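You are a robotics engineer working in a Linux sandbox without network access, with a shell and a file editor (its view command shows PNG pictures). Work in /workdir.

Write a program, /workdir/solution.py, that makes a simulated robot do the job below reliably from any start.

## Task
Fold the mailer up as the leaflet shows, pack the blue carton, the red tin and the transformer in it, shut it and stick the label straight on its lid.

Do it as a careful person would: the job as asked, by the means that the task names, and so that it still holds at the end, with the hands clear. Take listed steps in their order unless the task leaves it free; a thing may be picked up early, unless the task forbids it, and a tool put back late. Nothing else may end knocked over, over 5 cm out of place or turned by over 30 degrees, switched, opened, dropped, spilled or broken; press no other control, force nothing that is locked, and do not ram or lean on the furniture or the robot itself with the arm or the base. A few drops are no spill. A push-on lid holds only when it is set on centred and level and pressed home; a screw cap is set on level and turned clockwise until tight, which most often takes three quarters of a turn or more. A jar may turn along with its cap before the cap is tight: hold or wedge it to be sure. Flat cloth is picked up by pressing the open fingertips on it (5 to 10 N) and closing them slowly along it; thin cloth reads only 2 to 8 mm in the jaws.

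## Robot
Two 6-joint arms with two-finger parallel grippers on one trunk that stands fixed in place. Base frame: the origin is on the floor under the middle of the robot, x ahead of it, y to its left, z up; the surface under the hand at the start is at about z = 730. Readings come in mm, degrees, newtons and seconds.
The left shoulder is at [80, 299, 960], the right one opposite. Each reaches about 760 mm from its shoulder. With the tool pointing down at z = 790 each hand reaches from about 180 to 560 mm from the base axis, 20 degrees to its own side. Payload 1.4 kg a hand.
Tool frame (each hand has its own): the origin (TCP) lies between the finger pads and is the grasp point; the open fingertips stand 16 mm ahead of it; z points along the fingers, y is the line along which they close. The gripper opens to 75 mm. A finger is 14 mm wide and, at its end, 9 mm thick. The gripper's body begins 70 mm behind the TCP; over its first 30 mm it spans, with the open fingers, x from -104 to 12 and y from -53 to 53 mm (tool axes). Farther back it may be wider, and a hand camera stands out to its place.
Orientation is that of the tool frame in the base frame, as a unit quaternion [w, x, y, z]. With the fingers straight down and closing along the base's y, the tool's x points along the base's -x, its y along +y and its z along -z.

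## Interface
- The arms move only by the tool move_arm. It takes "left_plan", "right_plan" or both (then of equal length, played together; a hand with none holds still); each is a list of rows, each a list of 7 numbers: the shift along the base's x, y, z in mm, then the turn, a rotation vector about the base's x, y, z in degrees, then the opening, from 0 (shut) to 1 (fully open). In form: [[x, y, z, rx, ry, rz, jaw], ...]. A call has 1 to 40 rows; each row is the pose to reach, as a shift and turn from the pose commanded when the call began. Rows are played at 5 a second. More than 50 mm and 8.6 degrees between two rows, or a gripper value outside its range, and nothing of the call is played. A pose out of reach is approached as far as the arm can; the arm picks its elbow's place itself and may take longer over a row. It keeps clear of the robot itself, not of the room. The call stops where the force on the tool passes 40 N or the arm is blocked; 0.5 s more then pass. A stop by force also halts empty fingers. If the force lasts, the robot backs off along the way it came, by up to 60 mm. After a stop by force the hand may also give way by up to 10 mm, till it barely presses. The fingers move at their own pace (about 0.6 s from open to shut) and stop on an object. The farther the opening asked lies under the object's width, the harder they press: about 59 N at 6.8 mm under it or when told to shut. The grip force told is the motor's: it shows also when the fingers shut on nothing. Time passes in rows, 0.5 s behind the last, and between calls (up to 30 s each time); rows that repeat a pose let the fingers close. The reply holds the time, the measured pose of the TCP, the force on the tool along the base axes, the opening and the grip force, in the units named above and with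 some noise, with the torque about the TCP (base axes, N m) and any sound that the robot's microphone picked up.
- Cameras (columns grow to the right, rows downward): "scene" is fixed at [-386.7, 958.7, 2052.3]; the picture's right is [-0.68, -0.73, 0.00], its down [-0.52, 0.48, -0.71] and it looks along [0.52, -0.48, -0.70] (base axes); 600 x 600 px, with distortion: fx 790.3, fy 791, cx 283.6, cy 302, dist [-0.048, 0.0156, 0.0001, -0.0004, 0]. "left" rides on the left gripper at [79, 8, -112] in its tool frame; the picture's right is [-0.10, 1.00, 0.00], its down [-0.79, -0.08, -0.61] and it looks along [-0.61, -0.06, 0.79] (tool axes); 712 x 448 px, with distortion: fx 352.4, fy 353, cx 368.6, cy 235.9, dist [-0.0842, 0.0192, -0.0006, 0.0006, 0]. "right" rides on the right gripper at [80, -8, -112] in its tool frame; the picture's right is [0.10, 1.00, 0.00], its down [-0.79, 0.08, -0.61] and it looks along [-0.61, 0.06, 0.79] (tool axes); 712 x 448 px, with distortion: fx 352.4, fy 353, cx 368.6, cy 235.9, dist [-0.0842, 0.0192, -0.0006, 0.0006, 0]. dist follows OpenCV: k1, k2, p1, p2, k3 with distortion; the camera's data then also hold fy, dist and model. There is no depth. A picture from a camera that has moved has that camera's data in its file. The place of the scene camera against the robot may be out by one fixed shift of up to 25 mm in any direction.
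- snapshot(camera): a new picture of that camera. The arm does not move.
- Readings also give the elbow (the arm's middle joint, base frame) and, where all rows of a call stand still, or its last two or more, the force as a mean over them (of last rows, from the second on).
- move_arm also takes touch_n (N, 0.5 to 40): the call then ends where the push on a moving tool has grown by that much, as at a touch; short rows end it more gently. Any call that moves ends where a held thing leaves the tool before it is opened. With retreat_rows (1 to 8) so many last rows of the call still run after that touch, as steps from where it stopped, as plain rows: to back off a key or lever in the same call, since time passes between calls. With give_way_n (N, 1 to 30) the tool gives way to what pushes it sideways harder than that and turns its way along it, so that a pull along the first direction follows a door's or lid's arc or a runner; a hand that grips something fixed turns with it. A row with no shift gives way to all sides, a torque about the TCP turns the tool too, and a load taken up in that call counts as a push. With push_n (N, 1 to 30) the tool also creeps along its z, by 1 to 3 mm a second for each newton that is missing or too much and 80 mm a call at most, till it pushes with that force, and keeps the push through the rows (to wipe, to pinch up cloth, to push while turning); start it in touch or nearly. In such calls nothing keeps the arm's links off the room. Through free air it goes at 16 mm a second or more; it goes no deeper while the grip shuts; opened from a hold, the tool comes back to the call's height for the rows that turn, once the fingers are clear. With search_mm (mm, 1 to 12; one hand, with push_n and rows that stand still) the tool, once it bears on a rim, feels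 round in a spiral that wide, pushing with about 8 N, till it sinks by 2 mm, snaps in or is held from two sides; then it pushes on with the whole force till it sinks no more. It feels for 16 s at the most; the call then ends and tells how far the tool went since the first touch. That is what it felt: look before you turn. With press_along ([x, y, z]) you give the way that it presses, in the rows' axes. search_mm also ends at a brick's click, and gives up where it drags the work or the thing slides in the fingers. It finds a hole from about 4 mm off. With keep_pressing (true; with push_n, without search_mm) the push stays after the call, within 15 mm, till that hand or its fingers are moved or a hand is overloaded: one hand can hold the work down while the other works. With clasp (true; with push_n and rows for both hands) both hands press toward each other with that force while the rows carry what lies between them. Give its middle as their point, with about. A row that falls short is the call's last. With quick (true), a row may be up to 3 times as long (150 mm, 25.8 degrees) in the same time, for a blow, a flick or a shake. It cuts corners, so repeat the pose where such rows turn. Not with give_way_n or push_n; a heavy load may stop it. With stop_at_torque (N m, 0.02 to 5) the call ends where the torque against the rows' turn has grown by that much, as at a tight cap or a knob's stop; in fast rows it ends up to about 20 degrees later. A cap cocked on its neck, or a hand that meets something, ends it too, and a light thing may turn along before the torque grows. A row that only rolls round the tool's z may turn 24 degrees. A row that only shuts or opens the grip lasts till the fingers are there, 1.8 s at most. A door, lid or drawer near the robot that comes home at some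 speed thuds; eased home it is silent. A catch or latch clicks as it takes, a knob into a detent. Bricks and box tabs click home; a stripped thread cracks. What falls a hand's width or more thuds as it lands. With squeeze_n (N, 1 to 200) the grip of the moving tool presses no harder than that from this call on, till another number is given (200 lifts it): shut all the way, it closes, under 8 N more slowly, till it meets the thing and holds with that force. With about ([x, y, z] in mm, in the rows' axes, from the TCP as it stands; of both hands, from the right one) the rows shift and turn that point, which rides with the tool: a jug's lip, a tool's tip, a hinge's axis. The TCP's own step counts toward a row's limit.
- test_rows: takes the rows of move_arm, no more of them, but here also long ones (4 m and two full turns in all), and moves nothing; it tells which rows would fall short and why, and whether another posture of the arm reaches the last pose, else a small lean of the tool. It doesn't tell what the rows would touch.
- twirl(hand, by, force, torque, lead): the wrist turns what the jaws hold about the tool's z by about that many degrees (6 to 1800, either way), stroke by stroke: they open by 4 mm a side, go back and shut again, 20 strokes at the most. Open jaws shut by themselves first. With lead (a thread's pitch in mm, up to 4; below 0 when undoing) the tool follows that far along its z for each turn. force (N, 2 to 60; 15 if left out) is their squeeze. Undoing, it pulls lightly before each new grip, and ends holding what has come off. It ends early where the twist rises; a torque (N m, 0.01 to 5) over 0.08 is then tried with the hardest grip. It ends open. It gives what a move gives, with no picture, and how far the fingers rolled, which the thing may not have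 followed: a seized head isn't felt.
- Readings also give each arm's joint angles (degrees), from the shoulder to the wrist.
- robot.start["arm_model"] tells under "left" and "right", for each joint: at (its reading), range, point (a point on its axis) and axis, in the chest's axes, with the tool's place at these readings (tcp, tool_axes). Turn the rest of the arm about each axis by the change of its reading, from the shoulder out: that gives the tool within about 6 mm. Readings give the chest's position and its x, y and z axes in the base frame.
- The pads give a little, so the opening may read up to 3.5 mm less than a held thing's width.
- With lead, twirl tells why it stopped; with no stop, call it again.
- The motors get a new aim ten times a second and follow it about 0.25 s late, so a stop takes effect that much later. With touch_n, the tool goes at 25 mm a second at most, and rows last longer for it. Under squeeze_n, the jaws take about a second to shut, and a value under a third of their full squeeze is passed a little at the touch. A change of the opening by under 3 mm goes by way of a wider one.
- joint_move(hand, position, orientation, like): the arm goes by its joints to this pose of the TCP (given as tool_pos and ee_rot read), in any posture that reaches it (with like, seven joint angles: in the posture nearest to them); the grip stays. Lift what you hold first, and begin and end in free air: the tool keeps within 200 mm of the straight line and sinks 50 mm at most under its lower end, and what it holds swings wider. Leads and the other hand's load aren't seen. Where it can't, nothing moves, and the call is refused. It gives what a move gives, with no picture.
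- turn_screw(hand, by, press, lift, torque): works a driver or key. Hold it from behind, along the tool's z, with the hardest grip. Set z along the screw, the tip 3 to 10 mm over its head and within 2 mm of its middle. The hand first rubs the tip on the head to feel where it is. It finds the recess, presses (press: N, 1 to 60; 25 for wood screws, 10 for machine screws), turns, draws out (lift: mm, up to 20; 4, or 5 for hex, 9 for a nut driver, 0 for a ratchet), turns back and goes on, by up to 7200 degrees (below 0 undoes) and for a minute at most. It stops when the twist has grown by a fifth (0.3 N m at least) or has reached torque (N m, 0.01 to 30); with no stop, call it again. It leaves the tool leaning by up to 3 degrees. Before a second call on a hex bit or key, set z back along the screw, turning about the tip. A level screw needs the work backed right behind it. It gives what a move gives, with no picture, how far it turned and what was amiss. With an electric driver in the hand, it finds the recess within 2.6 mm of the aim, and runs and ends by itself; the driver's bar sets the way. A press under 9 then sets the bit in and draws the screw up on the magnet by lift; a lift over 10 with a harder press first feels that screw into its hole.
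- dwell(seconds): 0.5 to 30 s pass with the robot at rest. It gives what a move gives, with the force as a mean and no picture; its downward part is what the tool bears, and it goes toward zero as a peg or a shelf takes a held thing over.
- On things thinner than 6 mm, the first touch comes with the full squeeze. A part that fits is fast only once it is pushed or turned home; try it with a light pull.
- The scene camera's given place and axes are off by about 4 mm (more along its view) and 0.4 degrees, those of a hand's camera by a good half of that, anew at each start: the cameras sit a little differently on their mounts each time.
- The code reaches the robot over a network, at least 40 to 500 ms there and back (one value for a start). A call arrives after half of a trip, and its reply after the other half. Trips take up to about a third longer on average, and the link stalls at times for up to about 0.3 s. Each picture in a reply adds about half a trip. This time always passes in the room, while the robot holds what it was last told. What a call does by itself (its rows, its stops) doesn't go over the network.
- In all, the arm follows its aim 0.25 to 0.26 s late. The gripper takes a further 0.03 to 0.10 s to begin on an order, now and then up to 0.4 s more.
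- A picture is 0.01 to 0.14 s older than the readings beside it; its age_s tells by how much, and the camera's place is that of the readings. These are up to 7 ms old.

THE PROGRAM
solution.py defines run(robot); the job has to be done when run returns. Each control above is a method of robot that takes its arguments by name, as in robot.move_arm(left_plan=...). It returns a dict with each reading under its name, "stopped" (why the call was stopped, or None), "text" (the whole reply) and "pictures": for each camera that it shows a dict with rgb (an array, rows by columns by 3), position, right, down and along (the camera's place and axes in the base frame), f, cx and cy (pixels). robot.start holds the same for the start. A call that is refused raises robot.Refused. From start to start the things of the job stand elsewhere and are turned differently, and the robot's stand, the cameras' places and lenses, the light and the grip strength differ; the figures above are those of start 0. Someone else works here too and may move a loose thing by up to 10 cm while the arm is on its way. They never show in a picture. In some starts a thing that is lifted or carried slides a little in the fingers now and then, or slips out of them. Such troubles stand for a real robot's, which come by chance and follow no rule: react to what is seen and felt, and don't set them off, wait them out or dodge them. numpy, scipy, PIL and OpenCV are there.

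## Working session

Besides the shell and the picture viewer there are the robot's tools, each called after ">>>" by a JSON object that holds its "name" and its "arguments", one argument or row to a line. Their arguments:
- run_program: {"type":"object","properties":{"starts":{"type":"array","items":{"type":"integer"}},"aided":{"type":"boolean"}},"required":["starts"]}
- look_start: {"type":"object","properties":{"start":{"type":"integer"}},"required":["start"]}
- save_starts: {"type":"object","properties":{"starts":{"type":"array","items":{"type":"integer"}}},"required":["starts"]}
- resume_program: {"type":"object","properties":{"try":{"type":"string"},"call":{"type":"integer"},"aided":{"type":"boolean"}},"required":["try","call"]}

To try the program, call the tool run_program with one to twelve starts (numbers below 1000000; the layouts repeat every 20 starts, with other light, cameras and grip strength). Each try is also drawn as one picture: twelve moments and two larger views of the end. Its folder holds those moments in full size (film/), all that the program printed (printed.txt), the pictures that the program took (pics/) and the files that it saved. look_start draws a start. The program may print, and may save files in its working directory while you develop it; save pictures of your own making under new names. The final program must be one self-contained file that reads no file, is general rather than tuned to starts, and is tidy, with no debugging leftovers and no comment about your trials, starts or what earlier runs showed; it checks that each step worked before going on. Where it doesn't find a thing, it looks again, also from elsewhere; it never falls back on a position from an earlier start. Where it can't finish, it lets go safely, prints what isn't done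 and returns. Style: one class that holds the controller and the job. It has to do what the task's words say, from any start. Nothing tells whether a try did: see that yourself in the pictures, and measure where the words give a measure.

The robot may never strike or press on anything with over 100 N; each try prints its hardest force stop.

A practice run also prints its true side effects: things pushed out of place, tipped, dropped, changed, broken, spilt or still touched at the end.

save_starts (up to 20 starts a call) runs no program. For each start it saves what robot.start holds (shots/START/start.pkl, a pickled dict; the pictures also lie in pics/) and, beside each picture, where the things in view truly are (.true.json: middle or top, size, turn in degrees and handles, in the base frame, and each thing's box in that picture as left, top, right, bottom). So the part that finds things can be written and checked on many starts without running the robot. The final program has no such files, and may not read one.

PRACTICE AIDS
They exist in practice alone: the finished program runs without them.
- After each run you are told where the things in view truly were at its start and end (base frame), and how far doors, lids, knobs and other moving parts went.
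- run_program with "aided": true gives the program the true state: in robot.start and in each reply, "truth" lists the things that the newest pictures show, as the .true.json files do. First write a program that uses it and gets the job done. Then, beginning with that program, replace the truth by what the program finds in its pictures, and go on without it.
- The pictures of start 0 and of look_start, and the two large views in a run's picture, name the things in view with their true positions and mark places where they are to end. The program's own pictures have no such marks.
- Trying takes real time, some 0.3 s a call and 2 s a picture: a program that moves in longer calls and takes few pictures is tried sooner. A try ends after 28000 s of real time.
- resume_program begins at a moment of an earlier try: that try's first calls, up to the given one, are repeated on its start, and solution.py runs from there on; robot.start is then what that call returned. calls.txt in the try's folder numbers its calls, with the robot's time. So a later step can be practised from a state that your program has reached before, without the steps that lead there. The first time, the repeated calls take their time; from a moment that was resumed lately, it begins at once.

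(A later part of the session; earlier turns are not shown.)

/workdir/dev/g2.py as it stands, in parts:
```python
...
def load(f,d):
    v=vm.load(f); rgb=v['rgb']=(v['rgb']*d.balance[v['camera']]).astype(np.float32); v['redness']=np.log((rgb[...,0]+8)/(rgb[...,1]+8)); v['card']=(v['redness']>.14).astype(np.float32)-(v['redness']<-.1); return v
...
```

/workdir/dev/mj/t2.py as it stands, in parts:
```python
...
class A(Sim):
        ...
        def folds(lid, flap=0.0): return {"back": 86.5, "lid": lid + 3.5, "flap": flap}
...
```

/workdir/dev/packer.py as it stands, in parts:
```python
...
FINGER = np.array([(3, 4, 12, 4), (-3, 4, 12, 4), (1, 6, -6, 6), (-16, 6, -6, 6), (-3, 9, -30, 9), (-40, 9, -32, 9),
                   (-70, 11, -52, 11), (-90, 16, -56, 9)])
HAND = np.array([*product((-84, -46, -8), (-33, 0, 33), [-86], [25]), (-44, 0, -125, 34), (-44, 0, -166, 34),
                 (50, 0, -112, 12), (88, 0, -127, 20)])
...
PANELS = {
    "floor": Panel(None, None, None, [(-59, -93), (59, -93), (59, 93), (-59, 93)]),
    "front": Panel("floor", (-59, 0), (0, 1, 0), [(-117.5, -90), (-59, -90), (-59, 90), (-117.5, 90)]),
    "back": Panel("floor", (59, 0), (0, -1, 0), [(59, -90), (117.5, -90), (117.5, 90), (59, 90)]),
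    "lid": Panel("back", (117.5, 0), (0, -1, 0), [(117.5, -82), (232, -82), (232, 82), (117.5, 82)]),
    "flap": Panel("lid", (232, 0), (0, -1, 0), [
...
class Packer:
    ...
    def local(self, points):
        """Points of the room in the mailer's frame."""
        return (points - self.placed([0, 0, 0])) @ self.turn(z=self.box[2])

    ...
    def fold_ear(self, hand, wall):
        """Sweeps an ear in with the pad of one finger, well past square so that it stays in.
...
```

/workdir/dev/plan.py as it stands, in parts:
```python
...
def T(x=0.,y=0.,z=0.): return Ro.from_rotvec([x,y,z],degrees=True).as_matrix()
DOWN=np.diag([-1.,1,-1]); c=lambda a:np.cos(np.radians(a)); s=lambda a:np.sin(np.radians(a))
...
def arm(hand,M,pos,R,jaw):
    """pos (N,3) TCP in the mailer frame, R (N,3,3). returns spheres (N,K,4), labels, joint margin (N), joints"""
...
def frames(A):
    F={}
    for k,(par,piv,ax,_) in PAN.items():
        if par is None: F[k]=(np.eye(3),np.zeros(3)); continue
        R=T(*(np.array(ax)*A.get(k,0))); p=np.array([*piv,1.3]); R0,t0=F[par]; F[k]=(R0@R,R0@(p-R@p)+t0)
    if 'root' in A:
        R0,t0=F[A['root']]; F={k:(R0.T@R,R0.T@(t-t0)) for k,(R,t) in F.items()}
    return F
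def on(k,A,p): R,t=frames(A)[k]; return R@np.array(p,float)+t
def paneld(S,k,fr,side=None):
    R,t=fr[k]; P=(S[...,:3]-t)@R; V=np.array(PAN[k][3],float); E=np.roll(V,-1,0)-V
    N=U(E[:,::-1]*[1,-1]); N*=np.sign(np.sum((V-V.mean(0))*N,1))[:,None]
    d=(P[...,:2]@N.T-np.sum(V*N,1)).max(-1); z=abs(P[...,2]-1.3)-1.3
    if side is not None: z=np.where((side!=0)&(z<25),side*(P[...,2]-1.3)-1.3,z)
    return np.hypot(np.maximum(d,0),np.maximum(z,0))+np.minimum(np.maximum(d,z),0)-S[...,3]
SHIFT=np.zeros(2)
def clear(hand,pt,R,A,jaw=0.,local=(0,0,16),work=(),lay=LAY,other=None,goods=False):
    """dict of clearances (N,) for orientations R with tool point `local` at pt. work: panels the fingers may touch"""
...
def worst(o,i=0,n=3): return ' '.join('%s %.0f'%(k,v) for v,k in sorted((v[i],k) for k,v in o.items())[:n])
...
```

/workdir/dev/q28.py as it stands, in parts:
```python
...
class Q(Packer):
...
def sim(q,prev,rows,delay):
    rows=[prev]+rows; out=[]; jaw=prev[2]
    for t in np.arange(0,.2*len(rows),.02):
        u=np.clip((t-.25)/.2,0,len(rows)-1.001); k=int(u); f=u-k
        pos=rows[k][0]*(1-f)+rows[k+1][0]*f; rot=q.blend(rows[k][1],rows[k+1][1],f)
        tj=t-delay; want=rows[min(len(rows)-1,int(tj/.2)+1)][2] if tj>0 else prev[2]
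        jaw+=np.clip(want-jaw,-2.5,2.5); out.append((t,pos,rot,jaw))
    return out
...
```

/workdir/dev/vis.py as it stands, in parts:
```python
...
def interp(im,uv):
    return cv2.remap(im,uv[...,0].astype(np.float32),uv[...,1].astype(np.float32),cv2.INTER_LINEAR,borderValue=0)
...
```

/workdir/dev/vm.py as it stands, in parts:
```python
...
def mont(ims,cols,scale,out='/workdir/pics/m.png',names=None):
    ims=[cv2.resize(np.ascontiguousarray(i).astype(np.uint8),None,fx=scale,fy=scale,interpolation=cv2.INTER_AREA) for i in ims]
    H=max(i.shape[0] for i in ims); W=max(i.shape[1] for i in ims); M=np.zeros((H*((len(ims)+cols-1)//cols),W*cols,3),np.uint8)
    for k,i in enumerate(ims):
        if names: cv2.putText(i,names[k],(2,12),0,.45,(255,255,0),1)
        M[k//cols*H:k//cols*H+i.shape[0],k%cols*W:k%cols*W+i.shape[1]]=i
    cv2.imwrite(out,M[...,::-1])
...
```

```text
start 51: the program ran to its end; ended at 750 s after 374 calls; force stops 0; side effects: none; picture: runs/108_start51/film.png
truly, at the start (base frame, mm): mailer middle [320.0, 52.0, 742.0], turned -90.0 degrees; blue carton middle [589.0, 184.0, 752.0], turned 92.0 degrees; mailer inside top [324.0, 52.0, 744.0], turned -90.0 degrees; red tin middle [608.0, 373.0, 750.0], turned 89.0 degrees; transformer middle [467.0, 248.0, 752.0], turned 26.0 degrees; label middle [489.0, -223.0, 816.0], turned -90.0 degrees; mailer right front ear middle [233.0, -64.0, 742.0], turned to -0.0 degrees (shut 90.0, open 0.0); mailer right outer wall middle [320.0, -71.0, 742.0], turned to 0.0 degrees (shut 90.0, open 0.0); mailer front wall middle [232.0, 52.0, 742.0], turned to 0.0 degrees (shut 90.0, open 0.0); mailer right wall top middle [320.0, -103.0, 742.0], turned to -0.0 degrees (shut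 90.0, open 0.0); mailer right inner wall middle [320.0, -135.0, 742.0], turned to -0.0 degrees (shut 90.0, open 0.0); mailer left inner wall middle [319.0, 239.0, 742.0], turned to -0.0 degrees (shut 90.0, open 0.0); mailer left wall top middle [319.0, 207.0, 742.0], turned to -0.0 degrees (shut 90.0, open 0.0); mailer left outer wall middle [319.0, 174.0, 742.0], turned to 0.0 degrees (shut 90.0, open 0.0); mailer right back ear middle [407.0, -64.0, 742.0], turned to 0.0 degrees (shut 90.0, open 0.0); packing board middle [390.0, 52.0, 735.0], turned -90.0 degrees
truly, at the end (base frame, mm): mailer middle [360.0, 36.0, 742.0], turned -75.0 degrees; blue carton middle [377.0, 79.0, 755.0], turned 105.0 degrees; mailer inside top [364.0, 37.0, 744.0], turned -75.0 degrees; red tin middle [391.0, 7.0, 754.0], turned 107.0 degrees; transformer middle [343.0, 4.0, 755.0], turned 16.0 degrees; label middle [489.0, -223.0, 816.0], turned -90.0 degrees; mailer left lid wing middle [400.0, 154.0, 859.0], turned to 1.1 degrees (shut 90.0, open 0.0); mailer left wall top middle [336.0, 123.0, 800.0], turned to 92.7 degrees (shut 90.0, open 0.0); mailer left outer wall middle [335.0, 126.0, 772.0], turned to 89.5 degrees (shut 90.0, open 0.0); mailer left back ear middle [370.0, 132.0, 772.0], turned to 89.5 degrees (shut 90.0, open 0.0); mailer left inner wall middle [337.0, 120.0, 772.0], turned to 86.6 degrees (shut 90.0, open 0.0); mailer right lid wing middle [437.0, -41.0, 861.0], turned to 51.7 degrees (shut 90.0, open 0.0); mailer right wall top middle [384.0, -51.0, 801.0], turned to 90.1 degrees (shut 90.0, open 0.0); mailer right front ear middle [350.0, -60.0, 772.0], turned to 89.5 degrees (shut 90.0, open 0.0); mailer tuck flap middle [437.0, 57.0, 940.0], turned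 to -0.0 degrees (shut 90.0, open 0.0); label feeder middle [527.0, -223.0, 778.0], turned -90.0 degrees
truly, parts that move: mailer right front ear turns from 90 (shut) to 0 (open) degrees: -0 at the start, -15.7 to 164.1 on the way, 89.5 at the end; mailer right outer wall turns from 90 (shut) to 0 (open) degrees: 0 at the start, 0 to 90.6 on the way, 89.5 at the end; mailer front wall turns from 90 (shut) to 0 (open) degrees: 0 at the start, 0 to 143.6 on the way, 85.9 at the end; mailer right wall top turns from 90 (shut) to 0 (open) degrees: -0 at the start, -0 to 97.5 on the way, 90.1 at the end; mailer right inner wall turns from 90 (shut) to 0 (open) degrees: -0 at the start, -0 to 100.5 on the way, 89.2 at the end; mailer left inner wall turns from 90 (shut) to 0 (open) degrees: -0 at the start, -0 to 111.2 on the way, 86.6 at the end; mailer left wall top turns from 90 (shut) to 0 (open) degrees: -0 at the start, -0 to 97.6 on the way, 92.7 at the end; mailer left outer wall turns from 90 (shut) to 0 (open) degrees: 0 at the start, -0.9 to 90.6 on the way, 89.5 at the end
Stopped: a wing of the lid was missed. Not done: the lid's wings, the tuck flap, shutting the lid, the label.
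```

View /workdir/runs/108_start51/film.png

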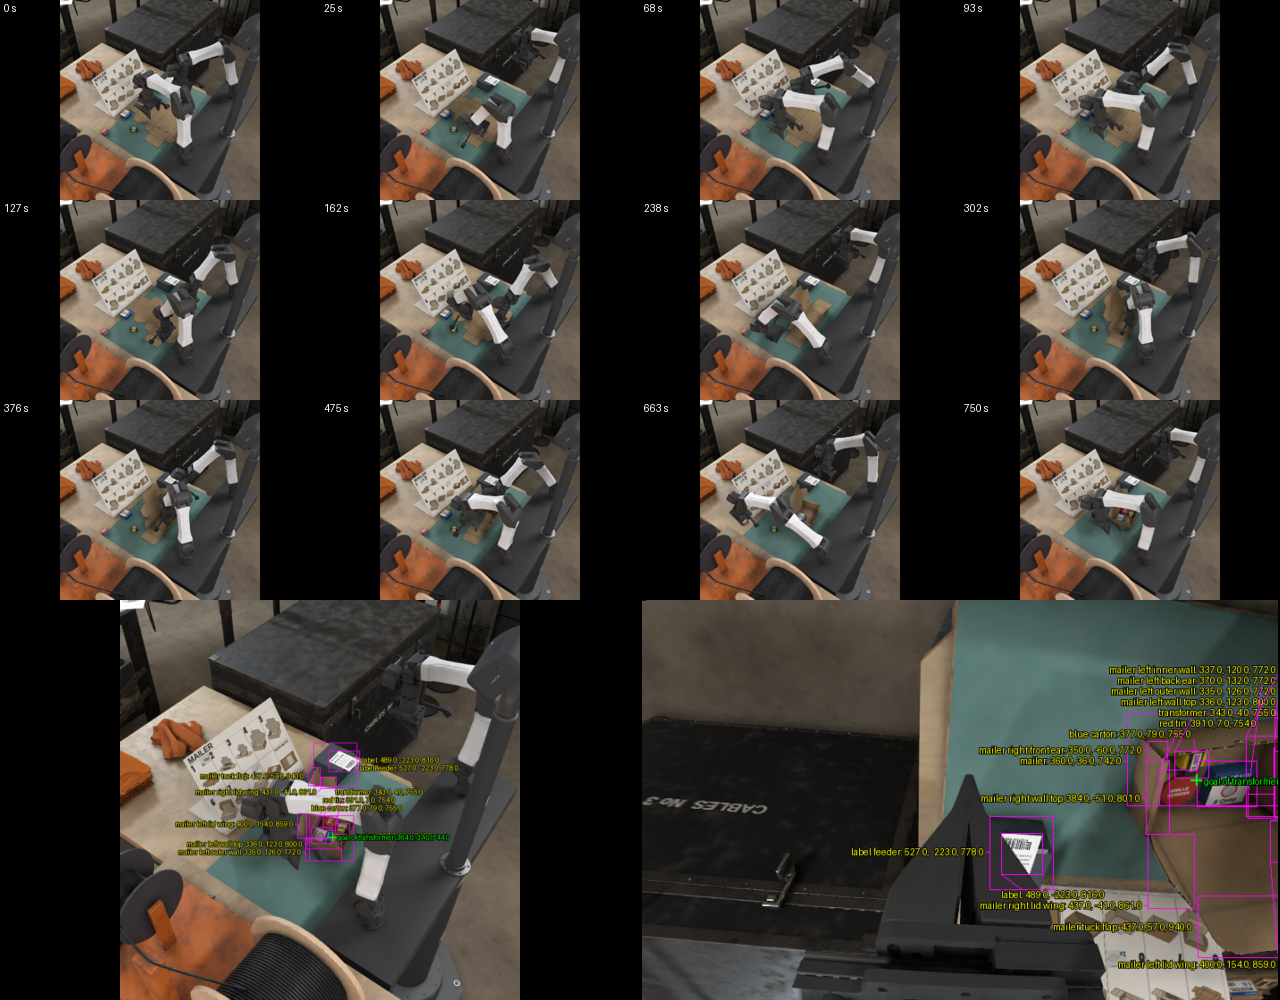

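```bash
cd /workdir; python3 - <<'E'
import sys; sys.path.insert(0,'dev'); from vm import *
fs=['runs/108_start51/pics/409_left.png','runs/108_start51/pics/412_right.png','runs/108_start42/pics/411_left.png','runs/108_start42/pics/414_right.png']
mont([cv2.imread(f)[...,::-1] for f in fs],2,.9,names=[f[5:] for f in fs])
E
ls runs/108_start51/pics | grep png | tail -32 | tr '\n' ' '
```

```text
300_right.png 311_left.png 314_left.png 315_right.png 317_right.png 319_right.png 327_left.png 329_left.png 331_left.png 333_left.png 336_left.png 338_left.png 340_left.png 342_left.png 345_left.png 347_left.png 360_left.png 362_left.png 363_right.png 365_right.png 369_left.png 371_left.png 385_left.png 387_left.png 388_right.png 390_right.png 394_left.png 396_left.png 407_left.png 409_left.png 410_right.png 412_right.png 
```

View /workdir/pics/m.png

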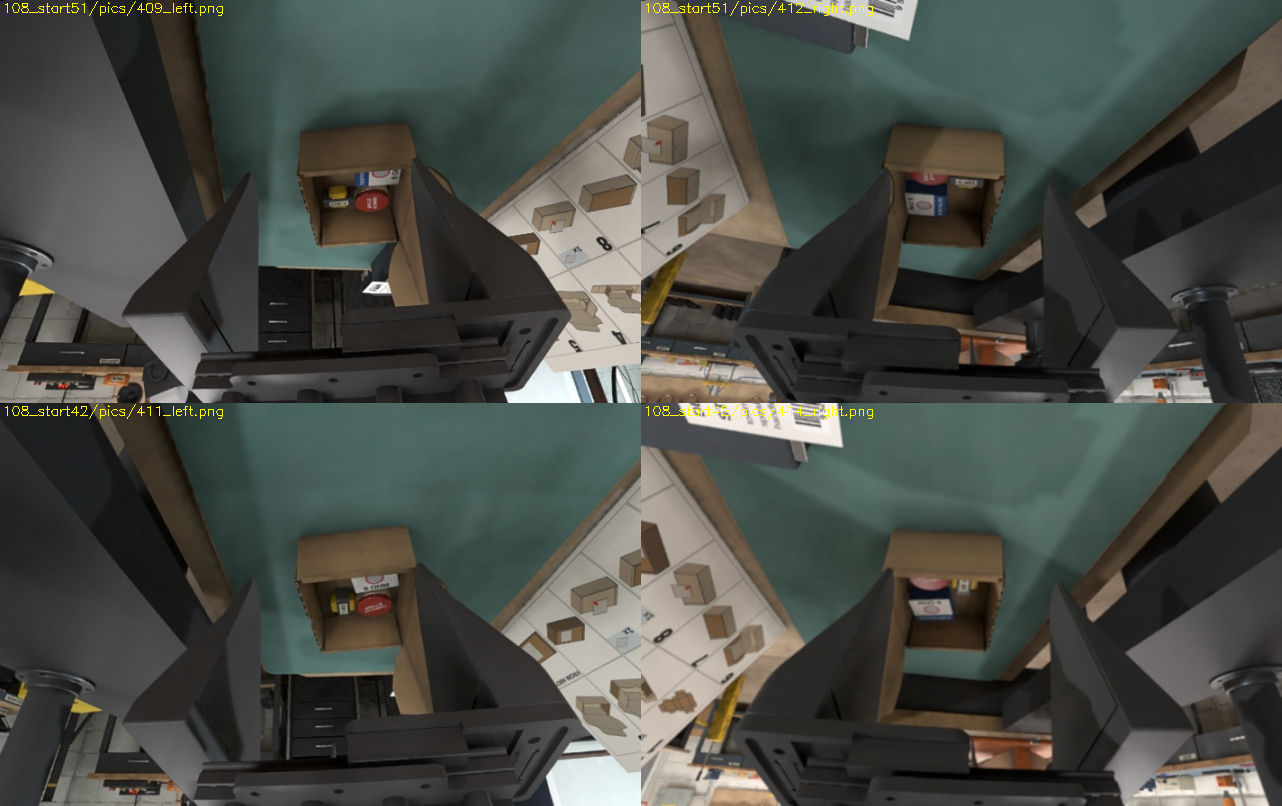

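```bash
cd /workdir; for d in runs/10[467]_start*; do echo -n "${d:5}: "; awk '/== step 5/{f=1} /== step 7/{f=0} f' $d/log.txt | grep "located" | sed 's/.* n //; s/front [0-9]* //; s/back /B/; s/ lid /:/' | tr '\n' ' '; echo -n " || "; awk '/== step 7/{f=1} /== step 9/{f=0} f' $d/log.txt | grep "located" | sed 's/.* n //; s/ lid /:/' | tr '\n' ' '; echo; done; cat runs/108_start51/pics/412_right.json
```

```text
104_start20: 402 B85:0 391:-0 367:-0 351:-0  || 283:0 flap 0 291:-1 
104_start21: 402 B87:2 398:2 394:3 400:2  || 369:2 flap 0 363:4 
104_start23: 400 B85:1 402:1 384:1 400:1  || 371:-0 flap 0 311:1 
104_start26: 399 B85:0 398:0 399:1 400:0  || 372:1 flap 0 369:1 
104_start28: 409 B86:-0 406:-0 398:-1 386:-1  || 381:0 flap 0 308:1 
104_start29: 397 B84:1 403:1 403:1 405:1  || 377:2 flap 0 314:2 
104_start32: 409 B87:2 408:2 406:1 405:1  || 376:0 flap 0 369:2 
104_start33: 416 B85:1 388:0 395:1 346:0 393:1  || 370:2 flap 0 332:2 
104_start35: 409 B85:1 402:1 400:1 389:-0 404:0  || 378:2 flap 0 366:2 
104_start36: 398 B86:0 387:2 395:1 390:1  || 378:-0 flap 0 367:2 
104_start37:  || 
104_start39: 419 B86:1 402:1 408:1 363:1  || 319:2 flap 0 300:2 
106_start20: 409 B85:1 386:0 390:1 389:0  || 314:1 flap 0 314:1 
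106_start21: 395 B87:1 392:1 386:1 394:1  || 371:1 flap 0 364:2 
106_start23: 416 B85:1 404:1 403:1 412:1  || 374:1 flap 0 348:2 
106_start24: 411 B87:1 401:1  || 
106_start25: 420 B87:1 396:0 393:1 396:0  || 369:-0 flap 0 368:-1 
106_start27:  || 
106_start28: 413 B86:1 401:1 355:1 391:1  || 371:1 flap 0 313:1 
106_start29: 404 B85:-0 406:-0 399:0 396:-0  || 367:0 flap 0 348:1 
106_start33: 404 B86:1 391:1 395:1 379:0 399:1  || 361:1 flap 0 335:2 
106_start35: 403 B86:0 399:1 397:1 370:2  || 363:0 flap 0 357:1 
106_start37: 397 B86:2 387:2 384:1 373:0  || 355:2 flap 0 347:3 
106_start39: 416 B86:-359 407:-359 397:-359 396:-360  || 377:-359 flap 0 336:-358 
107_start20: 393 B85:1 394:1 386:1 394:1  || 350:2 flap 0 316:2 
107_start21: 403 B86:1 397:2 401:1 405:1  || 373:1 flap 0 371:2 
107_start23: 421 B85:1 402:0 370:0 362:0  || 367:-1 flap 0 289:-0 
107_start24: 404 B87:1 401:0 386:1 367:-0 397:0  || 362:1 flap 0 321:1 
107_start26: 394 B86:1 398:2 395:2 385:1 396:2  || 371:-0 flap 0 361:1 
107_start27: 419 B86:-1 410:-1 411:-0 353:-1 406:-1  || 372:-1 flap 0 306:-1 
107_start28:  || 
107_start29: 419 B85:0 405:0 404:1 397:0  || 369:1 flap 0 357:2 
107_start33: 408 B86:0 394:1 393:1 359:0 398:1  || 362:1 flap 0 366:1 
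107_start36: 401 B86:1 393:1 393:3 387:1  || 372:-0 flap 0 373:2 
107_start37: 403 B86:1 379:3 396:2 349:1  || 352:2 flap 0 332:2 
107_start39: 426 B86:0 409:-0 413:0 367:-0  || 312:1 flap 0 330:-1 
{"position": [445.4, -301.1, 997.7], "right": [-0.9252, -0.3792, -0.0137], "down": [-0.2008, 0.4586, 0.8656], "along": [-0.322, 0.8036, -0.5005], "f": 352.4, "cx": 368.6, "cy": 235.9, "fy": 353.0, "dist": [-0.0842, 0.0192, -0.0006, 0.0006, 0], "model": "radial", "age_s": 0.04}
```

```bash
cd /workdir; ls runs/108_start51/pics | grep png | tail -75 | head -45 | tr '\n' ' '; ls runs/108_start48/pics | grep png | tail -50 | tr '\n' ' '; python3 - <<'E'
import json,glob
for f in sorted(glob.glob('runs/108_start51/pics/*_left.json'))[22:]:
    j=json.load(open(f)); print(f[-13:-10],[round(x) for x in j['position']],end='; ')
E
```

```text
095_right.png 097_right.png 100_right.png 102_right.png 105_right.png 107_right.png 120_left.png 122_left.png 123_right.png 126_right.png 164_left.png 166_left.png 167_right.png 169_right.png 177_right.png 179_right.png 182_left.png 184_left.png 185_right.png 187_right.png 195_right.png 197_right.png 203_left.png 206_left.png 207_right.png 209_right.png 216_right.png 218_right.png 230_left.png 232_left.png 233_right.png 236_right.png 254_left.png 256_left.png 257_right.png 259_right.png 273_left.png 275_left.png 281_left.png 283_left.png 295_left.png 297_left.png 298_right.png 300_right.png 311_left.png 309_left.png 311_left.png 313_left.png 315_left.png 317_left.png 319_left.png 321_left.png 324_left.png 329_left.png 331_left.png 344_left.png 346_left.png 347_right.png 349_right.png 353_left.png 355_left.png 369_left.png 371_left.png 372_right.png 374_right.png 378_left.png 380_left.png 394_left.png 396_left.png 397_right.png 399_right.png 412_left.png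 414_left.png 415_right.png 417_right.png 429_left.png 431_left.png 432_right.png 434_right.png 455_left.png 457_left.png 458_right.png 460_right.png 463_right.png 465_right.png 475_left.png 477_left.png 491_left.png 493_left.png 494_right.png 496_right.png 508_left.png 510_left.png 511_right.png 513_right.png 053 [259, 86, 868]; 120 [321, 404, 998]; 122 [321, 404, 998]; 164 [320, 406, 997]; 166 [320, 406, 997]; 182 [286, 403, 997]; 184 [286, 403, 997]; 203 [336, 403, 996]; 206 [336, 403, 996]; 230 [309, 212, 834]; 232 [309, 212, 834]; 254 [331, 403, 998]; 256 [331, 403, 998]; 273 [306, 398, 997]; 275 [306, 398, 997]; 281 [306, 398, 997]; 283 [306, 398, 997]; 295 [217, 166, 908]; 297 [217, 166, 908]; 311 [306, 398, 997]; 314 [306, 398, 997]; 327 [302, 319, 1038]; 329 [302, 319, 1038]; 331 [328, 256, 973]; 333 [328, 256, 973]; 336 [418, 383, 921]; 338 [418, 383, 921]; 340 [442, 220, 973]; 342 [442, 220, 973]; 345 [447, 185, 847]; 347 [447, 185, 847]; 360 [303, 380, 997]; 362 [303, 380, 997]; 369 [500, 370, 870]; 371 [500, 370, 870]; 385 [258, 376, 996]; 387 [258, 376, 996]; 394 [364, 203, 888]; 396 [364, 203, 888]; 407 [249, 369, 998]; 409 [249, 369, 998]; 
```

```bash
cd /workdir; python3 - <<'E'
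import sys; sys.path.insert(0,'dev'); from vm import *
fs=['runs/108_start51/pics/%d_left.png'%n for n in (256,314,362,387,409)]+['runs/108_start48/pics/%d_left.png'%n for n in (396,)]
mont([cv2.imread(f)[110:400,290:560,::-1] for f in fs],6,.85,names=[f[14:] for f in fs])
E
```

```text
(no output)
```

View /workdir/pics/m.png

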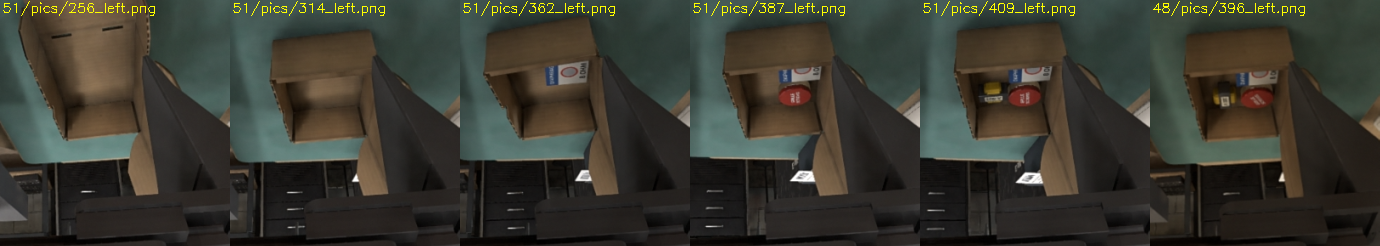

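```bash
cd /workdir; python3 - <<'E'
import sys; sys.path.insert(0,'dev'); from vm import *
fs=['runs/108_start51/pics/%d_left.png'%n for n in (166,184,206)]
gs=['runs/108_start51/pics/%d_right.png'%n for n in (169,179,187,197,218)]
mont([cv2.imread(f)[40:400,230:560,::-1] for f in fs]+[cv2.imread(f)[40:400,170:500,::-1] for f in gs],4,.9,names=[f[14:] for f in fs+gs])
E
ls runs/108_start42/pics | grep png | sed -n 48,80p | tr '\n' ' '; for d in runs/10[467]_start*; do grep -o "wR=[-0-9.]*" $d/log.txt | head -3 | tr '\n' ' '; done
```

```text
121_left.png 124_left.png 125_right.png 127_right.png 164_left.png 166_left.png 167_right.png 169_right.png 177_right.png 179_right.png 182_left.png 184_left.png 185_right.png 187_right.png 195_right.png 197_right.png 203_left.png 206_left.png 207_right.png 209_right.png 216_right.png 218_right.png 232_left.png 234_left.png 235_right.png 237_right.png 255_left.png 257_left.png 258_right.png 260_right.png 274_left.png 276_left.png 282_left.png wR=-1 wR=84.4 wR=44.6 wR=82.2 wR=43.3 wR=45.6 wR=83.4 wR=43.9 wR=49.6 wR=82.3 wR=43.2 wR=54.5 wR=83.3 wR=43.6 wR=50 wR=-1.1 wR=82.2 wR=43.1 wR=-1.1 wR=84.5 wR=44.2 wR=83.4 wR=43.8 wR=105 wR=83 wR=43.8 wR=47.4 wR=-1.4 wR=-0 wR=83.5 wR=-0.9 wR=84.2 wR=44.4 wR=110 wR=-1.1 wR=84.3 wR=44.5 wR=81.8 wR=42.9 wR=47.4 wR=83.4 wR=44.1 wR=46.4 wR=83.3 wR=43.7 wR=107 wR=83.6 wR=43.8 wR=51.6 wR=-0.9 wR=82.3 wR=43.2 wR=83.6 wR=44 wR=46.1 wR=82.5 wR=43.6 wR=45.8 wR=-1.4 wR=81.8 wR=43 wR=83 wR=43.7 wR=112 wR=84.2 wR=44.4 wR=108 wR=-1.3 wR=-0.4 wR=82.4 wR=83.5 wR=44 wR=47 wR=-0.9 wR=83.7 wR=43.8 wR=82.7 wR=43.4 wR=47.7 wR=-1.5 wR=-0.3 wR=82.8 wR=-1.1 wR=82.7 wR=43.4 wR=45.8 wR=-0.9 wR=83.8 wR=43.9 wR=82.1 wR=43.3 wR=48 wR=-1.3 wR=82.6 wR=43.5 wR=84.9 wR=44.8 wR=104 
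```

View /workdir/pics/m.png

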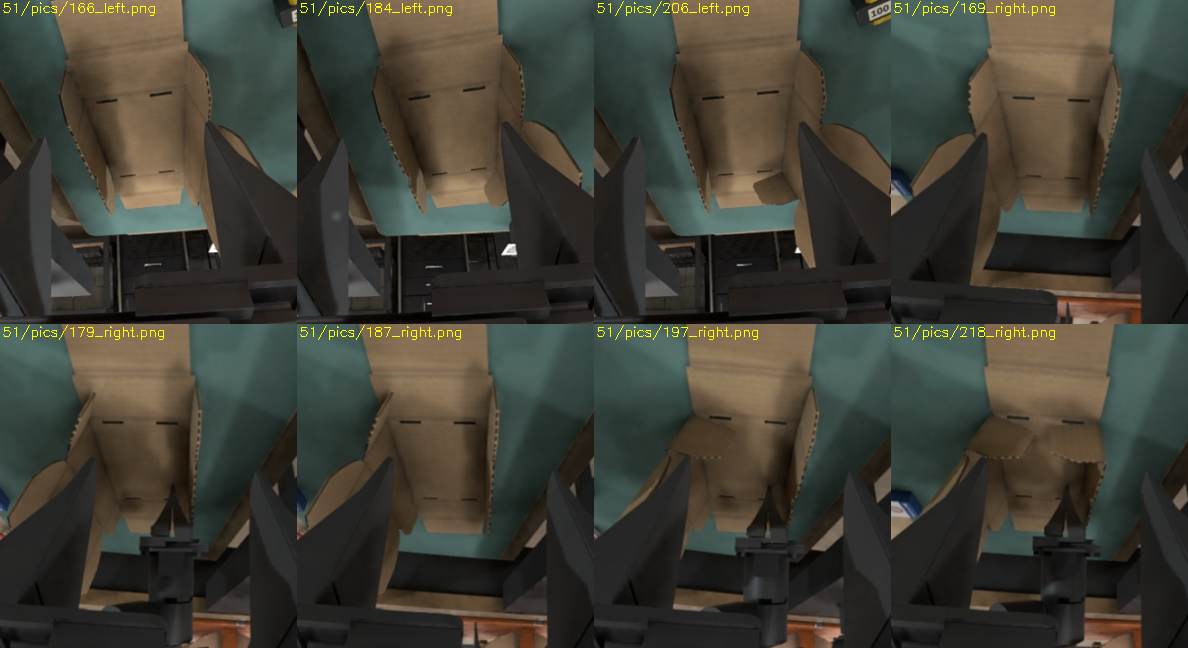

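```bash
cd /workdir; for n in 40 41 42 43 44 45 46 47 48 49 50 51; do echo -n "$n: "; ls runs/108_start$n/pics | grep png | awk -F_ '$1>150 && $1<240 {printf "%s", substr($2,1,1)}'; echo; done; sed -n 1,45p dev/plan.py | cut -c1-220
cat > dev/q29.py <<'E'
import sys; sys.path.insert(0,'/workdir/dev')
from q28 import *
def dist(q,panel,pts):
    R,sh=q.frames(q.folds)[panel]; p=(q.local(pts[:,:3])-sh)@R; poly=np.array(PANELS[panel].outline,np.float32)
    d=np.array([max(0,-cv2.pointPolygonTest(poly,(float(a),float(b)),True)) for a,b in p[:,:2]])
    D=np.hypot(d,np.maximum(np.abs(p[:,2]-1.3)-1.3,0))-pts[:,3]; k=D.argmin(); return D[k],k,p[k]
def own(pos,rot,jaw):
    o=np.vstack([*((FINGER+[0,jaw/2,0,0])*[1,s,1,1] for s in(1,-1)),HAND]); return np.c_[o[:,:3]@rot.T+pos,o[:,3]]
if __name__=='__main__':
  for run in sys.argv[1:]:
    q=Q(int(run[-2:])%20,f'runs/{run}/step3.pkl'); q.fold_ear('right','back'); print(run,q.box,q.folds['back'],q.folds['lid'])
    for t,pos,rot,jaw in sim(q,q.calls[0][-1],q.calls[1],.06)[10:210:10]:
        d,k,p=dist(q,'right wing',own(pos,rot,jaw)); print('  %.1f jaw %.0f d %.0f k %d'%(t,jaw,d,k),p,q.local(pos+16*rot[:,2]))
E
python3 dev/q29.py 107_start28
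```

```text
40: llrrrrllrrllrrllll
41: llrrrrllrrrrllrrll
42: llrrrrllrrrrllrrrrllrr
43: llrrrrllrrrrllrrllrr
44: rllrrrrllrrllrrllll
45: llrrrrllrrrrllrrllrr
46: llrrrrllrrrrllrrl
47: llrrrrllrrrrllrrllr
48: llrrrrllrrrrllrrll
49: llrrrrllrrrrllrr
50: llrrrrllrrrrllrrllr
51: llrrrrllrrrrllrrrrllrr
"""vectorised clearance planner. everything in the mailer frame (z above the board)."""
import numpy as np,cv2
from scipy.spatial.transform import Rotation as Ro
np.set_printoptions(precision=1,suppress=True,linewidth=170)
def T(x=0.,y=0.,z=0.): return Ro.from_rotvec([x,y,z],degrees=True).as_matrix()
DOWN=np.diag([-1.,1,-1]); c=lambda a:np.cos(np.radians(a)); s=lambda a:np.sin(np.radians(a))
U=lambda v:v/np.linalg.norm(v,axis=-1,keepdims=True)
LAY=[(316,52),(322,166),(378,175),(425,60)]
def ori(lean,toward,yaw):
    """top of the tool leans by `lean` toward compass direction `toward` (0=+x, 90=+y); yaw about own axis"""
    return T(-lean*s(toward),lean*c(toward),0)@T(z=yaw)@DOWN
def tool_spheres(jaw):
    S=[];L=[]
    for sg in(-1,1):
        y=sg*37.5*jaw
        for z,x0,th in((12.2,-7,7.5),(5,-13,8),(-3,-21,10),(-13,-31,13),(-25,-43,16),(-38,-55,19),(-52,-85,23)):
            r=th/2
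            for x in np.linspace(x0+r,7-r,int((7-x0)/th)+1): S.append((x,y+sg*r,z,r)); L.append(('tip' if z>0 else 'fin')+'-+'[sg>0])
    for x in np.linspace(-91,-1,6):
        for y in np.linspace(-40,40,5): S.append((x,y,-80,15)); L.append('body')
    for x in(-99,7):
        for y in(-48,48):
            for z in(-75,-95): S.append((x,y,z,6)); L.append('body')
    for z in(-110,-130,-151,-171): S.append((-44,0,z,33)); L.append('wrist')
    S+= [(88,0,-127,19),(60,0,-115,8),(35,0,-105,8),(10,0,-100,10)]; L+=['cam']*4
    return np.array(S),L
def arm(hand,M,pos,R,jaw):
    """pos (N,3) TCP in the mailer frame, R (N,3,3). returns spheres (N,K,4), labels, joint margin (N), joints"""
    base=np.array([60-M[0],(300 if hand=='left' else -300)-M[1],219.])
    W=pos+R@np.array([-44,0,-166.]); t=R[:,:,2]
    r=W-base; r[:,2]=0; r=U(r); n=np.cross([0,0,1.],r); Z=np.array([0,0,1.])
    l=U(t-np.sum(t*n,1,keepdims=True)*n); u=np.cross(l,n)
    j6=90+np.degrees(np.arcsin(np.clip(np.sum(t*n,1),-1,1)))
    J5=W-74*l; Sh=base+20*r; d=J5-Sh; a=np.sum(d*r,1); b=d[:,2]; D=np.hypot(a,b)
    ce=(D**2-264**2-252.2**2)/(2*264*252.2); el=np.arccos(np.clip(ce,-1,1))
    j2=np.arctan2(a,b)-np.arctan2(252.2*np.sin(el),264+252.2*np.cos(el))
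    E=Sh+264*(np.sin(j2)[:,None]*r+np.cos(j2)[:,None]*Z)
    j5=(np.degrees(np.arctan2(np.sum(l*r,1),l[:,2])-j2-el)-13.76+180)%360-180
    j7=np.degrees(np.arctan2(np.sum(np.cross(-R[:,:,0],u)*t,1),np.sum(-R[:,:,0]*u,1)))
    j4=np.degrees(el)+13.76
    marg=np.min([88-abs(j5),88-abs(j6-90),118-abs(j7),j4-35,175-j4],0)
    S,L=tool_spheres(jaw); out=[np.concatenate([pos[:,None]+np.einsum('nij,kj->nki',R,S[:,:3]),np.broadcast_to(S[None,:,3:],(len(pos),len(S),1))],2)]; L=list(L)
    def add(a,b,rad,k,name):
        w=np.linspace(0,1,k)[None,:,None]; P=a[:,None]*(1-w)+b[:,None]*w
        out.append(np.concatenate([P,np.full(P.shape[:2]+(1,),rad)],2)); L.extend([name]*k)
107_start28 [316.1  64.8   1.6] 73.93224323366096 1.995732029345024
  0.2 jaw 70 d 14 k 18 [ 214.2 -169.    11.1] [  44.2 -125.8   32.6]
  0.4 jaw 70 d 17 k 18 [ 213.8 -169.6   19.6] [  39.1 -126.4   33.2]
  0.6 jaw 70 d 20 k 17 [ 202.  -176.6    3.2] [  31.3 -126.4   34.9]
  0.8 jaw 70 d 21 k 17 [ 203.3 -175.9   17. ] [  23.3 -125.2   37. ]
  1.0 jaw 60 d 19 k 14 [ 163.5 -160.6   -6.4] [  17.6 -122.9   37.3]
  1.2 jaw 49 d 9 k 15 [ 185.5 -150.1    0.6] [  12.8 -119.2   36.1]
  1.4 jaw 49 d 6 k 15 [ 189.6 -142.7   13.2] [  10.3 -115.9   34.6]
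  1.6 jaw 36 d 20 k 15 [ 192.5 -133.5   31.9] [   8.5 -112.8   33.1]
  1.8 jaw 36 d 28 k 16 [ 205.3 -152.5   51. ] [   8.3 -108.9   32.1]
  2.0 jaw 23 d 36 k 16 [ 206.4 -143.4   63. ] [   8.5 -104.7   31.3]
  2.2 jaw 23 d 44 k 19 [ 177.5 -156.5   66.7] [ 10.  -99.8  31. ]
  2.4 jaw 10 d 48 k 19 [ 178.7 -147.5   74. ] [ 12.  -94.8  30.8]
  2.6 jaw 10 d 47 k 22 [ 152.4 -161.5   66.1] [ 12.4 -86.3  30.7]
  2.8 jaw 0 d 40 k 22 [ 154.4 -151.2   63.5] [ 17.3 -77.1  30.8]
  3.0 jaw 0 d 35 k 22 [ 155.  -141.2   61.3] [ 21.6 -68.2  29.7]
  3.2 jaw 0 d 31 k 22 [ 154.8 -132.    58.3] [ 26.4 -60.1  27.6]
  3.4 jaw 0 d 24 k 22 [ 154.4 -122.2   51.3] [ 35.2 -51.5  24.5]
  3.6 jaw 0 d 22 k 22 [ 154.3 -119.7   49.3] [ 37.6 -49.3  23.6]
  3.8 jaw 0 d 22 k 22 [ 154.3 -119.7   49.3] [ 37.6 -49.3  23.6]
  4.0 jaw 0 d 22 k 22 [ 154.3 -119.7   49.3] [ 37.6 -49.3  23.6]
```

```bash
cd /workdir; sed -n 46,110p dev/plan.py | cut -c1-240; for d in runs/10[467]_start*; do awk '/== step 2/{f=1} /== step 3/{f=0} f' $d/log.txt | grep located | tail -1 | sed 's/  located //; s/err.*back/B/' | tr '\n' ';'; done
```

```text
    add(W+45*u,W+80*u,31,3,'motor'); add(W+60*u,J5+10*u,28,3,'link4'); add(J5-12*n,J5+12*n,34,2,'j5'); add(J5,E,30,8,'fore')
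    return np.concatenate(out,1),np.array(L),marg,np.stack([np.degrees(j2),j4,j5,j6,j7],1)
def boxd(S,lo,hi):
    q=np.maximum(np.array(lo)-S[...,:3],S[...,:3]-np.array(hi))
    return np.linalg.norm(np.maximum(q,0),axis=-1)+np.minimum(q.max(-1),0)-S[...,3]
def rect(x0,x1,y0,y1): return [(x0,y0),(x1,y0),(x1,y1),(x0,y1)]
PAN={'floor':(None,None,None,rect(-59,59,-93,93)),'F':('floor',(-59,0),(0,1,0),rect(-117.5,-59,-90,90)),'B':('floor',(59,0),(0,-1,0),rect(59,117.5,-90,90)),
 'lid':('B',(117.5,0),(0,-1,0),rect(117.5,232,-82,82)),'flap':('lid',(232,0),(0,-1,0),[(232,-78),(270,-78),(284,-62),(284,62),(270,78),(232,78)])}
for k,g in(('L',1),('R',-1)):
    m=lambda P,sx=1:[(sx*x,g*y) for x,y in P]; ear=[(62,90),(115.5,90),(113.5,120),(99.5,146),(62,146)]
    PAN['eF'+k]=('F',(0,90*g),(g,0,0),m(ear,-1)); PAN['eB'+k]=('B',(0,90*g),(g,0,0),m(ear))
    PAN['w'+k]=('lid',(0,82*g),(g,0,0),m([(119,82),(226,82),(208,132),(168,132),(137,113),(122,94)]))
    PAN['o'+k]=('floor',(0,93*g),(g,0,0),m(rect(-60.5,60.5,93,151.5))); PAN['t'+k]=('o'+k,(0,151.5*g),(g,0,0),m(rect(-57,57,151.5,158.5))); PAN['i'+k]=('t'+k,(0,158.5*g),(g,0,0),m(rect(-55,55,158.5,216)))
def frames(A):
    F={}
    for k,(par,piv,ax,_) in PAN.items():
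        if par is None: F[k]=(np.eye(3),np.zeros(3)); continue
        R=T(*(np.array(ax)*A.get(k,0))); p=np.array([*piv,1.3]); R0,t0=F[par]; F[k]=(R0@R,R0@(p-R@p)+t0)
    if 'root' in A:
        R0,t0=F[A['root']]; F={k:(R0.T@R,R0.T@(t-t0)) for k,(R,t) in F.items()}
    return F
def on(k,A,p): R,t=frames(A)[k]; return R@np.array(p,float)+t
def paneld(S,k,fr,side=None):
    R,t=fr[k]; P=(S[...,:3]-t)@R; V=np.array(PAN[k][3],float); E=np.roll(V,-1,0)-V
    N=U(E[:,::-1]*[1,-1]); N*=np.sign(np.sum((V-V.mean(0))*N,1))[:,None]
    d=(P[...,:2]@N.T-np.sum(V*N,1)).max(-1); z=abs(P[...,2]-1.3)-1.3
    if side is not None: z=np.where((side!=0)&(z<25),side*(P[...,2]-1.3)-1.3,z)
    return np.hypot(np.maximum(d,0),np.maximum(z,0))+np.minimum(np.maximum(d,z),0)-S[...,3]
SHIFT=np.zeros(2)
def clear(hand,pt,R,A,jaw=0.,local=(0,0,16),work=(),lay=LAY,other=None,goods=False):
    """dict of clearances (N,) for orientations R with tool point `local` at pt. work: panels the fingers may touch"""
    R=np.asarray(R).reshape(-1,3,3); pos=np.array(pt,float)-R@np.array(local,float); fr=frames(A); out={}
    def put(k,v): out[k]=np.minimum(out.get(k,999),v)
    for i,M in enumerate(lay):
        M=M+SHIFT; S,L,m,J=arm(hand,M,pos,R,jaw); put('joint',m*1.5); S0=S; SR=S+[*SHIFT,0,0]
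        tip=np.char.startswith(L,'tip'); fin=np.char.startswith(L,'fin')
        sel=np.ones(len(L),bool) if i==0 else np.isin(L,['motor','link4','j5','fore'])
        put('shelf',boxd(S,[-500,-900,49],[165-M[0],900,134]).min(1)+5)
        put('feeder',np.minimum(boxd(SR[:,sel],[146,-335,0],[266,-215,75]),boxd(SR[:,sel],[123,-310,73],[213,-240,77])).min(1))
        put('bench',np.minimum(boxd(SR[:,sel],[-500,378,-50],[325,900,138]),boxd(SR[:,sel],[-400,490,0],[300,900,450])).min(1)-4)
        put('leaflet',((300-SR[:,sel,0])*c(35)+(S[:,sel,2]+11)*s(35)-S[:,sel,3]).min(1))
        put('board',(S[...,2]-S[...,3])[:,~tip&~fin].min(1)); put('boardf',(S[...,2]-S[...,3])[:,fin].min(1)+8)
        if goods and i==0: put('goods',np.minimum(boxd(SR,[-5,232,0],[320,400,23]),boxd(SR,[95,160,0],[320,400,23])).min(1)+2)
        for k in PAN:
            if i==0:
                mine=(tip|fin)&(np.char.endswith(L,'-+'[int(local[1]>0)]) if jaw>.2 else True)
                d=paneld(S,k,fr,mine*work[k] if k in work else None)
                d=d+np.where(tip,14 if k in work or abs(fr[k][0][2,2])>.999 else 6,np.where(fin,7,0))
            else: d=paneld(S[:,sel],k,fr)
            put(k,d.min(1))
        if other is not None:
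            oh,op,oR,oj=other; B=arm(oh,M,np.array([op],float)-oR@[0,0,16.],oR[None],oj)[0][0]
            d2=(S[...,:3]**2).sum(-1)[...,None]+(B[:,:3]**2).sum(-1)-2*S[...,:3]@B[:,:3].T
            put('arm',(np.sqrt(np.maximum(d2,0))-S[...,3:]-B[:,3]).min((1,2))-10)
    return out
def worst(o,i=0,n=3): return ' '.join('%s %.0f'%(k,v) for v,k in sorted((v[i],k) for k,v in o.items())[:n])
def search(hand,path,leans=range(0,66,10),towards=range(0,360,20),yaws=range(-140,141,20),top=6,keep=None,**kw):
    G=[(a,b,y) for a in leans for b in (towards if a else [0]) for y in yaws]
    if keep: G=[g for g in G if keep(ori(*g))]
    R=np.array([ori(*g) for g in G]); tot={}
    for st in path:
        k2=dict(kw); k2.update(st[2] if len(st)>2 else {})
        for k,v in clear(hand,st[0],R,st[1],**k2).items(): tot[k]=np.minimum(tot.get(k,999),v)
    sc=np.min(list(tot.values()),0)
    for i in np.argsort(-sc)[:top]: print('  ',G[i],worst(tot,i))
[371.3 177.8   2.4] B 69 lid 1;[317.5 125.1   4. ] B 74 lid 1;[409.8  55.2   4. ] B 71 lid 1;[328.1  62.    2.3] B 74 lid 1;[316.5  66.1   2.8] B 70 lid 2;[330.5  64.2   2.7] B 73 lid 2;[311.  167.7   4.3] B 71 lid 1;[355.  113.9   3.3] B 71 lid 1;[325.6  74.8   2.2] B 72 lid 2;[324.8  49.1   2.4] B 76 lid 1;[318.  166.6   4.6] B 72 lid 2;[347.3 176.1   2.8] B 71 lid 1;[374.9 176.5   2.8] B 71 lid 1;[312.8 126.1   2.8] B 71 lid 1;[409.8  58.2   4.5] B 70 lid 2;[374.6 156.5   3. ] B 71 lid 1;[306.2 166.9   3.7] B 67 lid 1;[314.9  75.8   3.6] B 71 lid 1;[316.4  64.9   2.1] B 74 lid 2;[336.5  68.2   3. ] B 70 lid 2;[353.3 113.8   3.4] B 70 lid 1;[326.   72.4   2.1] B 73 lid 2;[317.3 166.5   4.2] B 71 lid 2;[347.9 170.7   2.7] B 73 lid 1;[373.6 179.3   2.4] B 69 lid 1;[315.4 127.6   3. ] B 72 lid 1;[410.2  57.5   4.4] B 71 lid 2;[375.  158.3   2.1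] B 72 lid 1;[324.5  55.8   3.8] B 71 lid 1;[313.5  75.2   2.6] B 71 lid 2;[316.1  64.8   1.6] B 74 lid 2;[331.3  62.7   2.5] B 73 lid 2;[353.6 112.3   3.1] B 71 lid 1;[328.   46.7   2.4] B 75 lid 3;[315.9 165.    5.2] B 70 lid 2;[346.7 170.7   1.8] B 76 lid 0;
```

```bash
cd /workdir; cat > dev/p20.py <<'E'
import sys,pickle; sys.path.insert(0,'/workdir/dev')
import plan; from plan import *
def tilt(p,l,y): return T(y=p)@T(x=-l)@T(z=y)@DOWN
plan.SHIFT[:]=(14,0); LAYS=[np.subtract(m,(14,0)) for m in((316,47),(310,167),(375,179),(412,55))]
OTH=('left',(-41,47,2),tilt(-2,21,-86),0)
def ev(a,R,opening=70,B=72,other=True):
    A=dict(F=85,B=B,lid=1,eBR=a); gap=np.interp(a,[20,90,102,114],[opening,10,10,0])
    pt=on('eBR',A,(np.interp(a,[0,70,100,150],[71,79,80,78]),-136,-4.5)); loc=(0,-(gap/2+3.75),14)
    o=clear('right',pt,R,A,gap/75,loc,{'eBR':-1},LAYS,OTH if other else None)
    R=np.reshape(R,(-1,3,3)); w=999
    for B0,B1 in((76,76),(76,83),(76,90 if a<100 else 76),(68,62)):
        p2=on('eBR',dict(A,B=B0),(np.interp(a,[0,70,100,150],[71,79,80,78]),-136,-4.5))
        S=arm('right',LAYS[0],p2-R@np.array(loc),R,(gap+(8 if 20<a<120 else 0))/75)[0]; fr=frames(dict(A,B=B1 if a>0 else B0,lid=2))
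        w=np.minimum(w,np.min([paneld(S,k,fr).min(1) for k in('wR','lid','flap')],0))
    o['wing']=w; o.pop('wR'); return o
ANG=(-8,10,20,32,45,60,75,90,114,138,155)
if __name__=='__main__':
    P=eval(sys.argv[1]); K=eval(sys.argv[2]) if len(sys.argv)>2 else (-8,40,90,150)
    for a in ANG:
        g=[np.interp(a,K,c_) for c_ in zip(*P)]; o=ev(a,tilt(*g),*map(float,sys.argv[3:])); print(a,np.array(g),worst(o,0,6))
E
python3 dev/p20.py "((20, -60, 68), (2, -60, 60), (-19, -50, 82), (-24, -48, 90))"
```

```text
-8 [ 20. -60.  68.] eBR 9 feeder 9 wing 13 boardf 18 oR 22 board 25
10 [ 13.2 -60.   65. ] wing 4 eBR 11 oR 20 tR 21 iR 22 boardf 24
20 [  9.5 -60.   63.3] wing 12 eBR 13 oR 24 tR 24 iR 25 boardf 27
32 [  5.  -60.   61.3] wing 14 eBR 14 board 27 oR 28 tR 28 iR 30
45 [ -0.1 -59.   62.2] wing 9 eBR 13 board 24 oR 32 tR 34 boardf 36
60 [ -6.4 -56.   68.8] wing -7 eBR 10 board 23 oR 37 boardf 41 tR 42
75 [-12.7 -53.   75.4] wing 2 eBR 9 board 26 oR 39 eFR 41 floor 42
90 [-19. -50.  82.] eBR 10 wing 16 eFR 30 board 33 oR 38 F 38
114 [-21.  -49.2  85.2] eBR 14 eFR 22 wing 25 F 33 board 36 iR 39
138 [-23.  -48.4  88.4] wing 14 eBR 16 eFR 19 arm 22 F 23 iR 33
155 [-24. -48.  90.] wing 4 arm 14 eBR 16 F 24 eFR 25 B 25
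```

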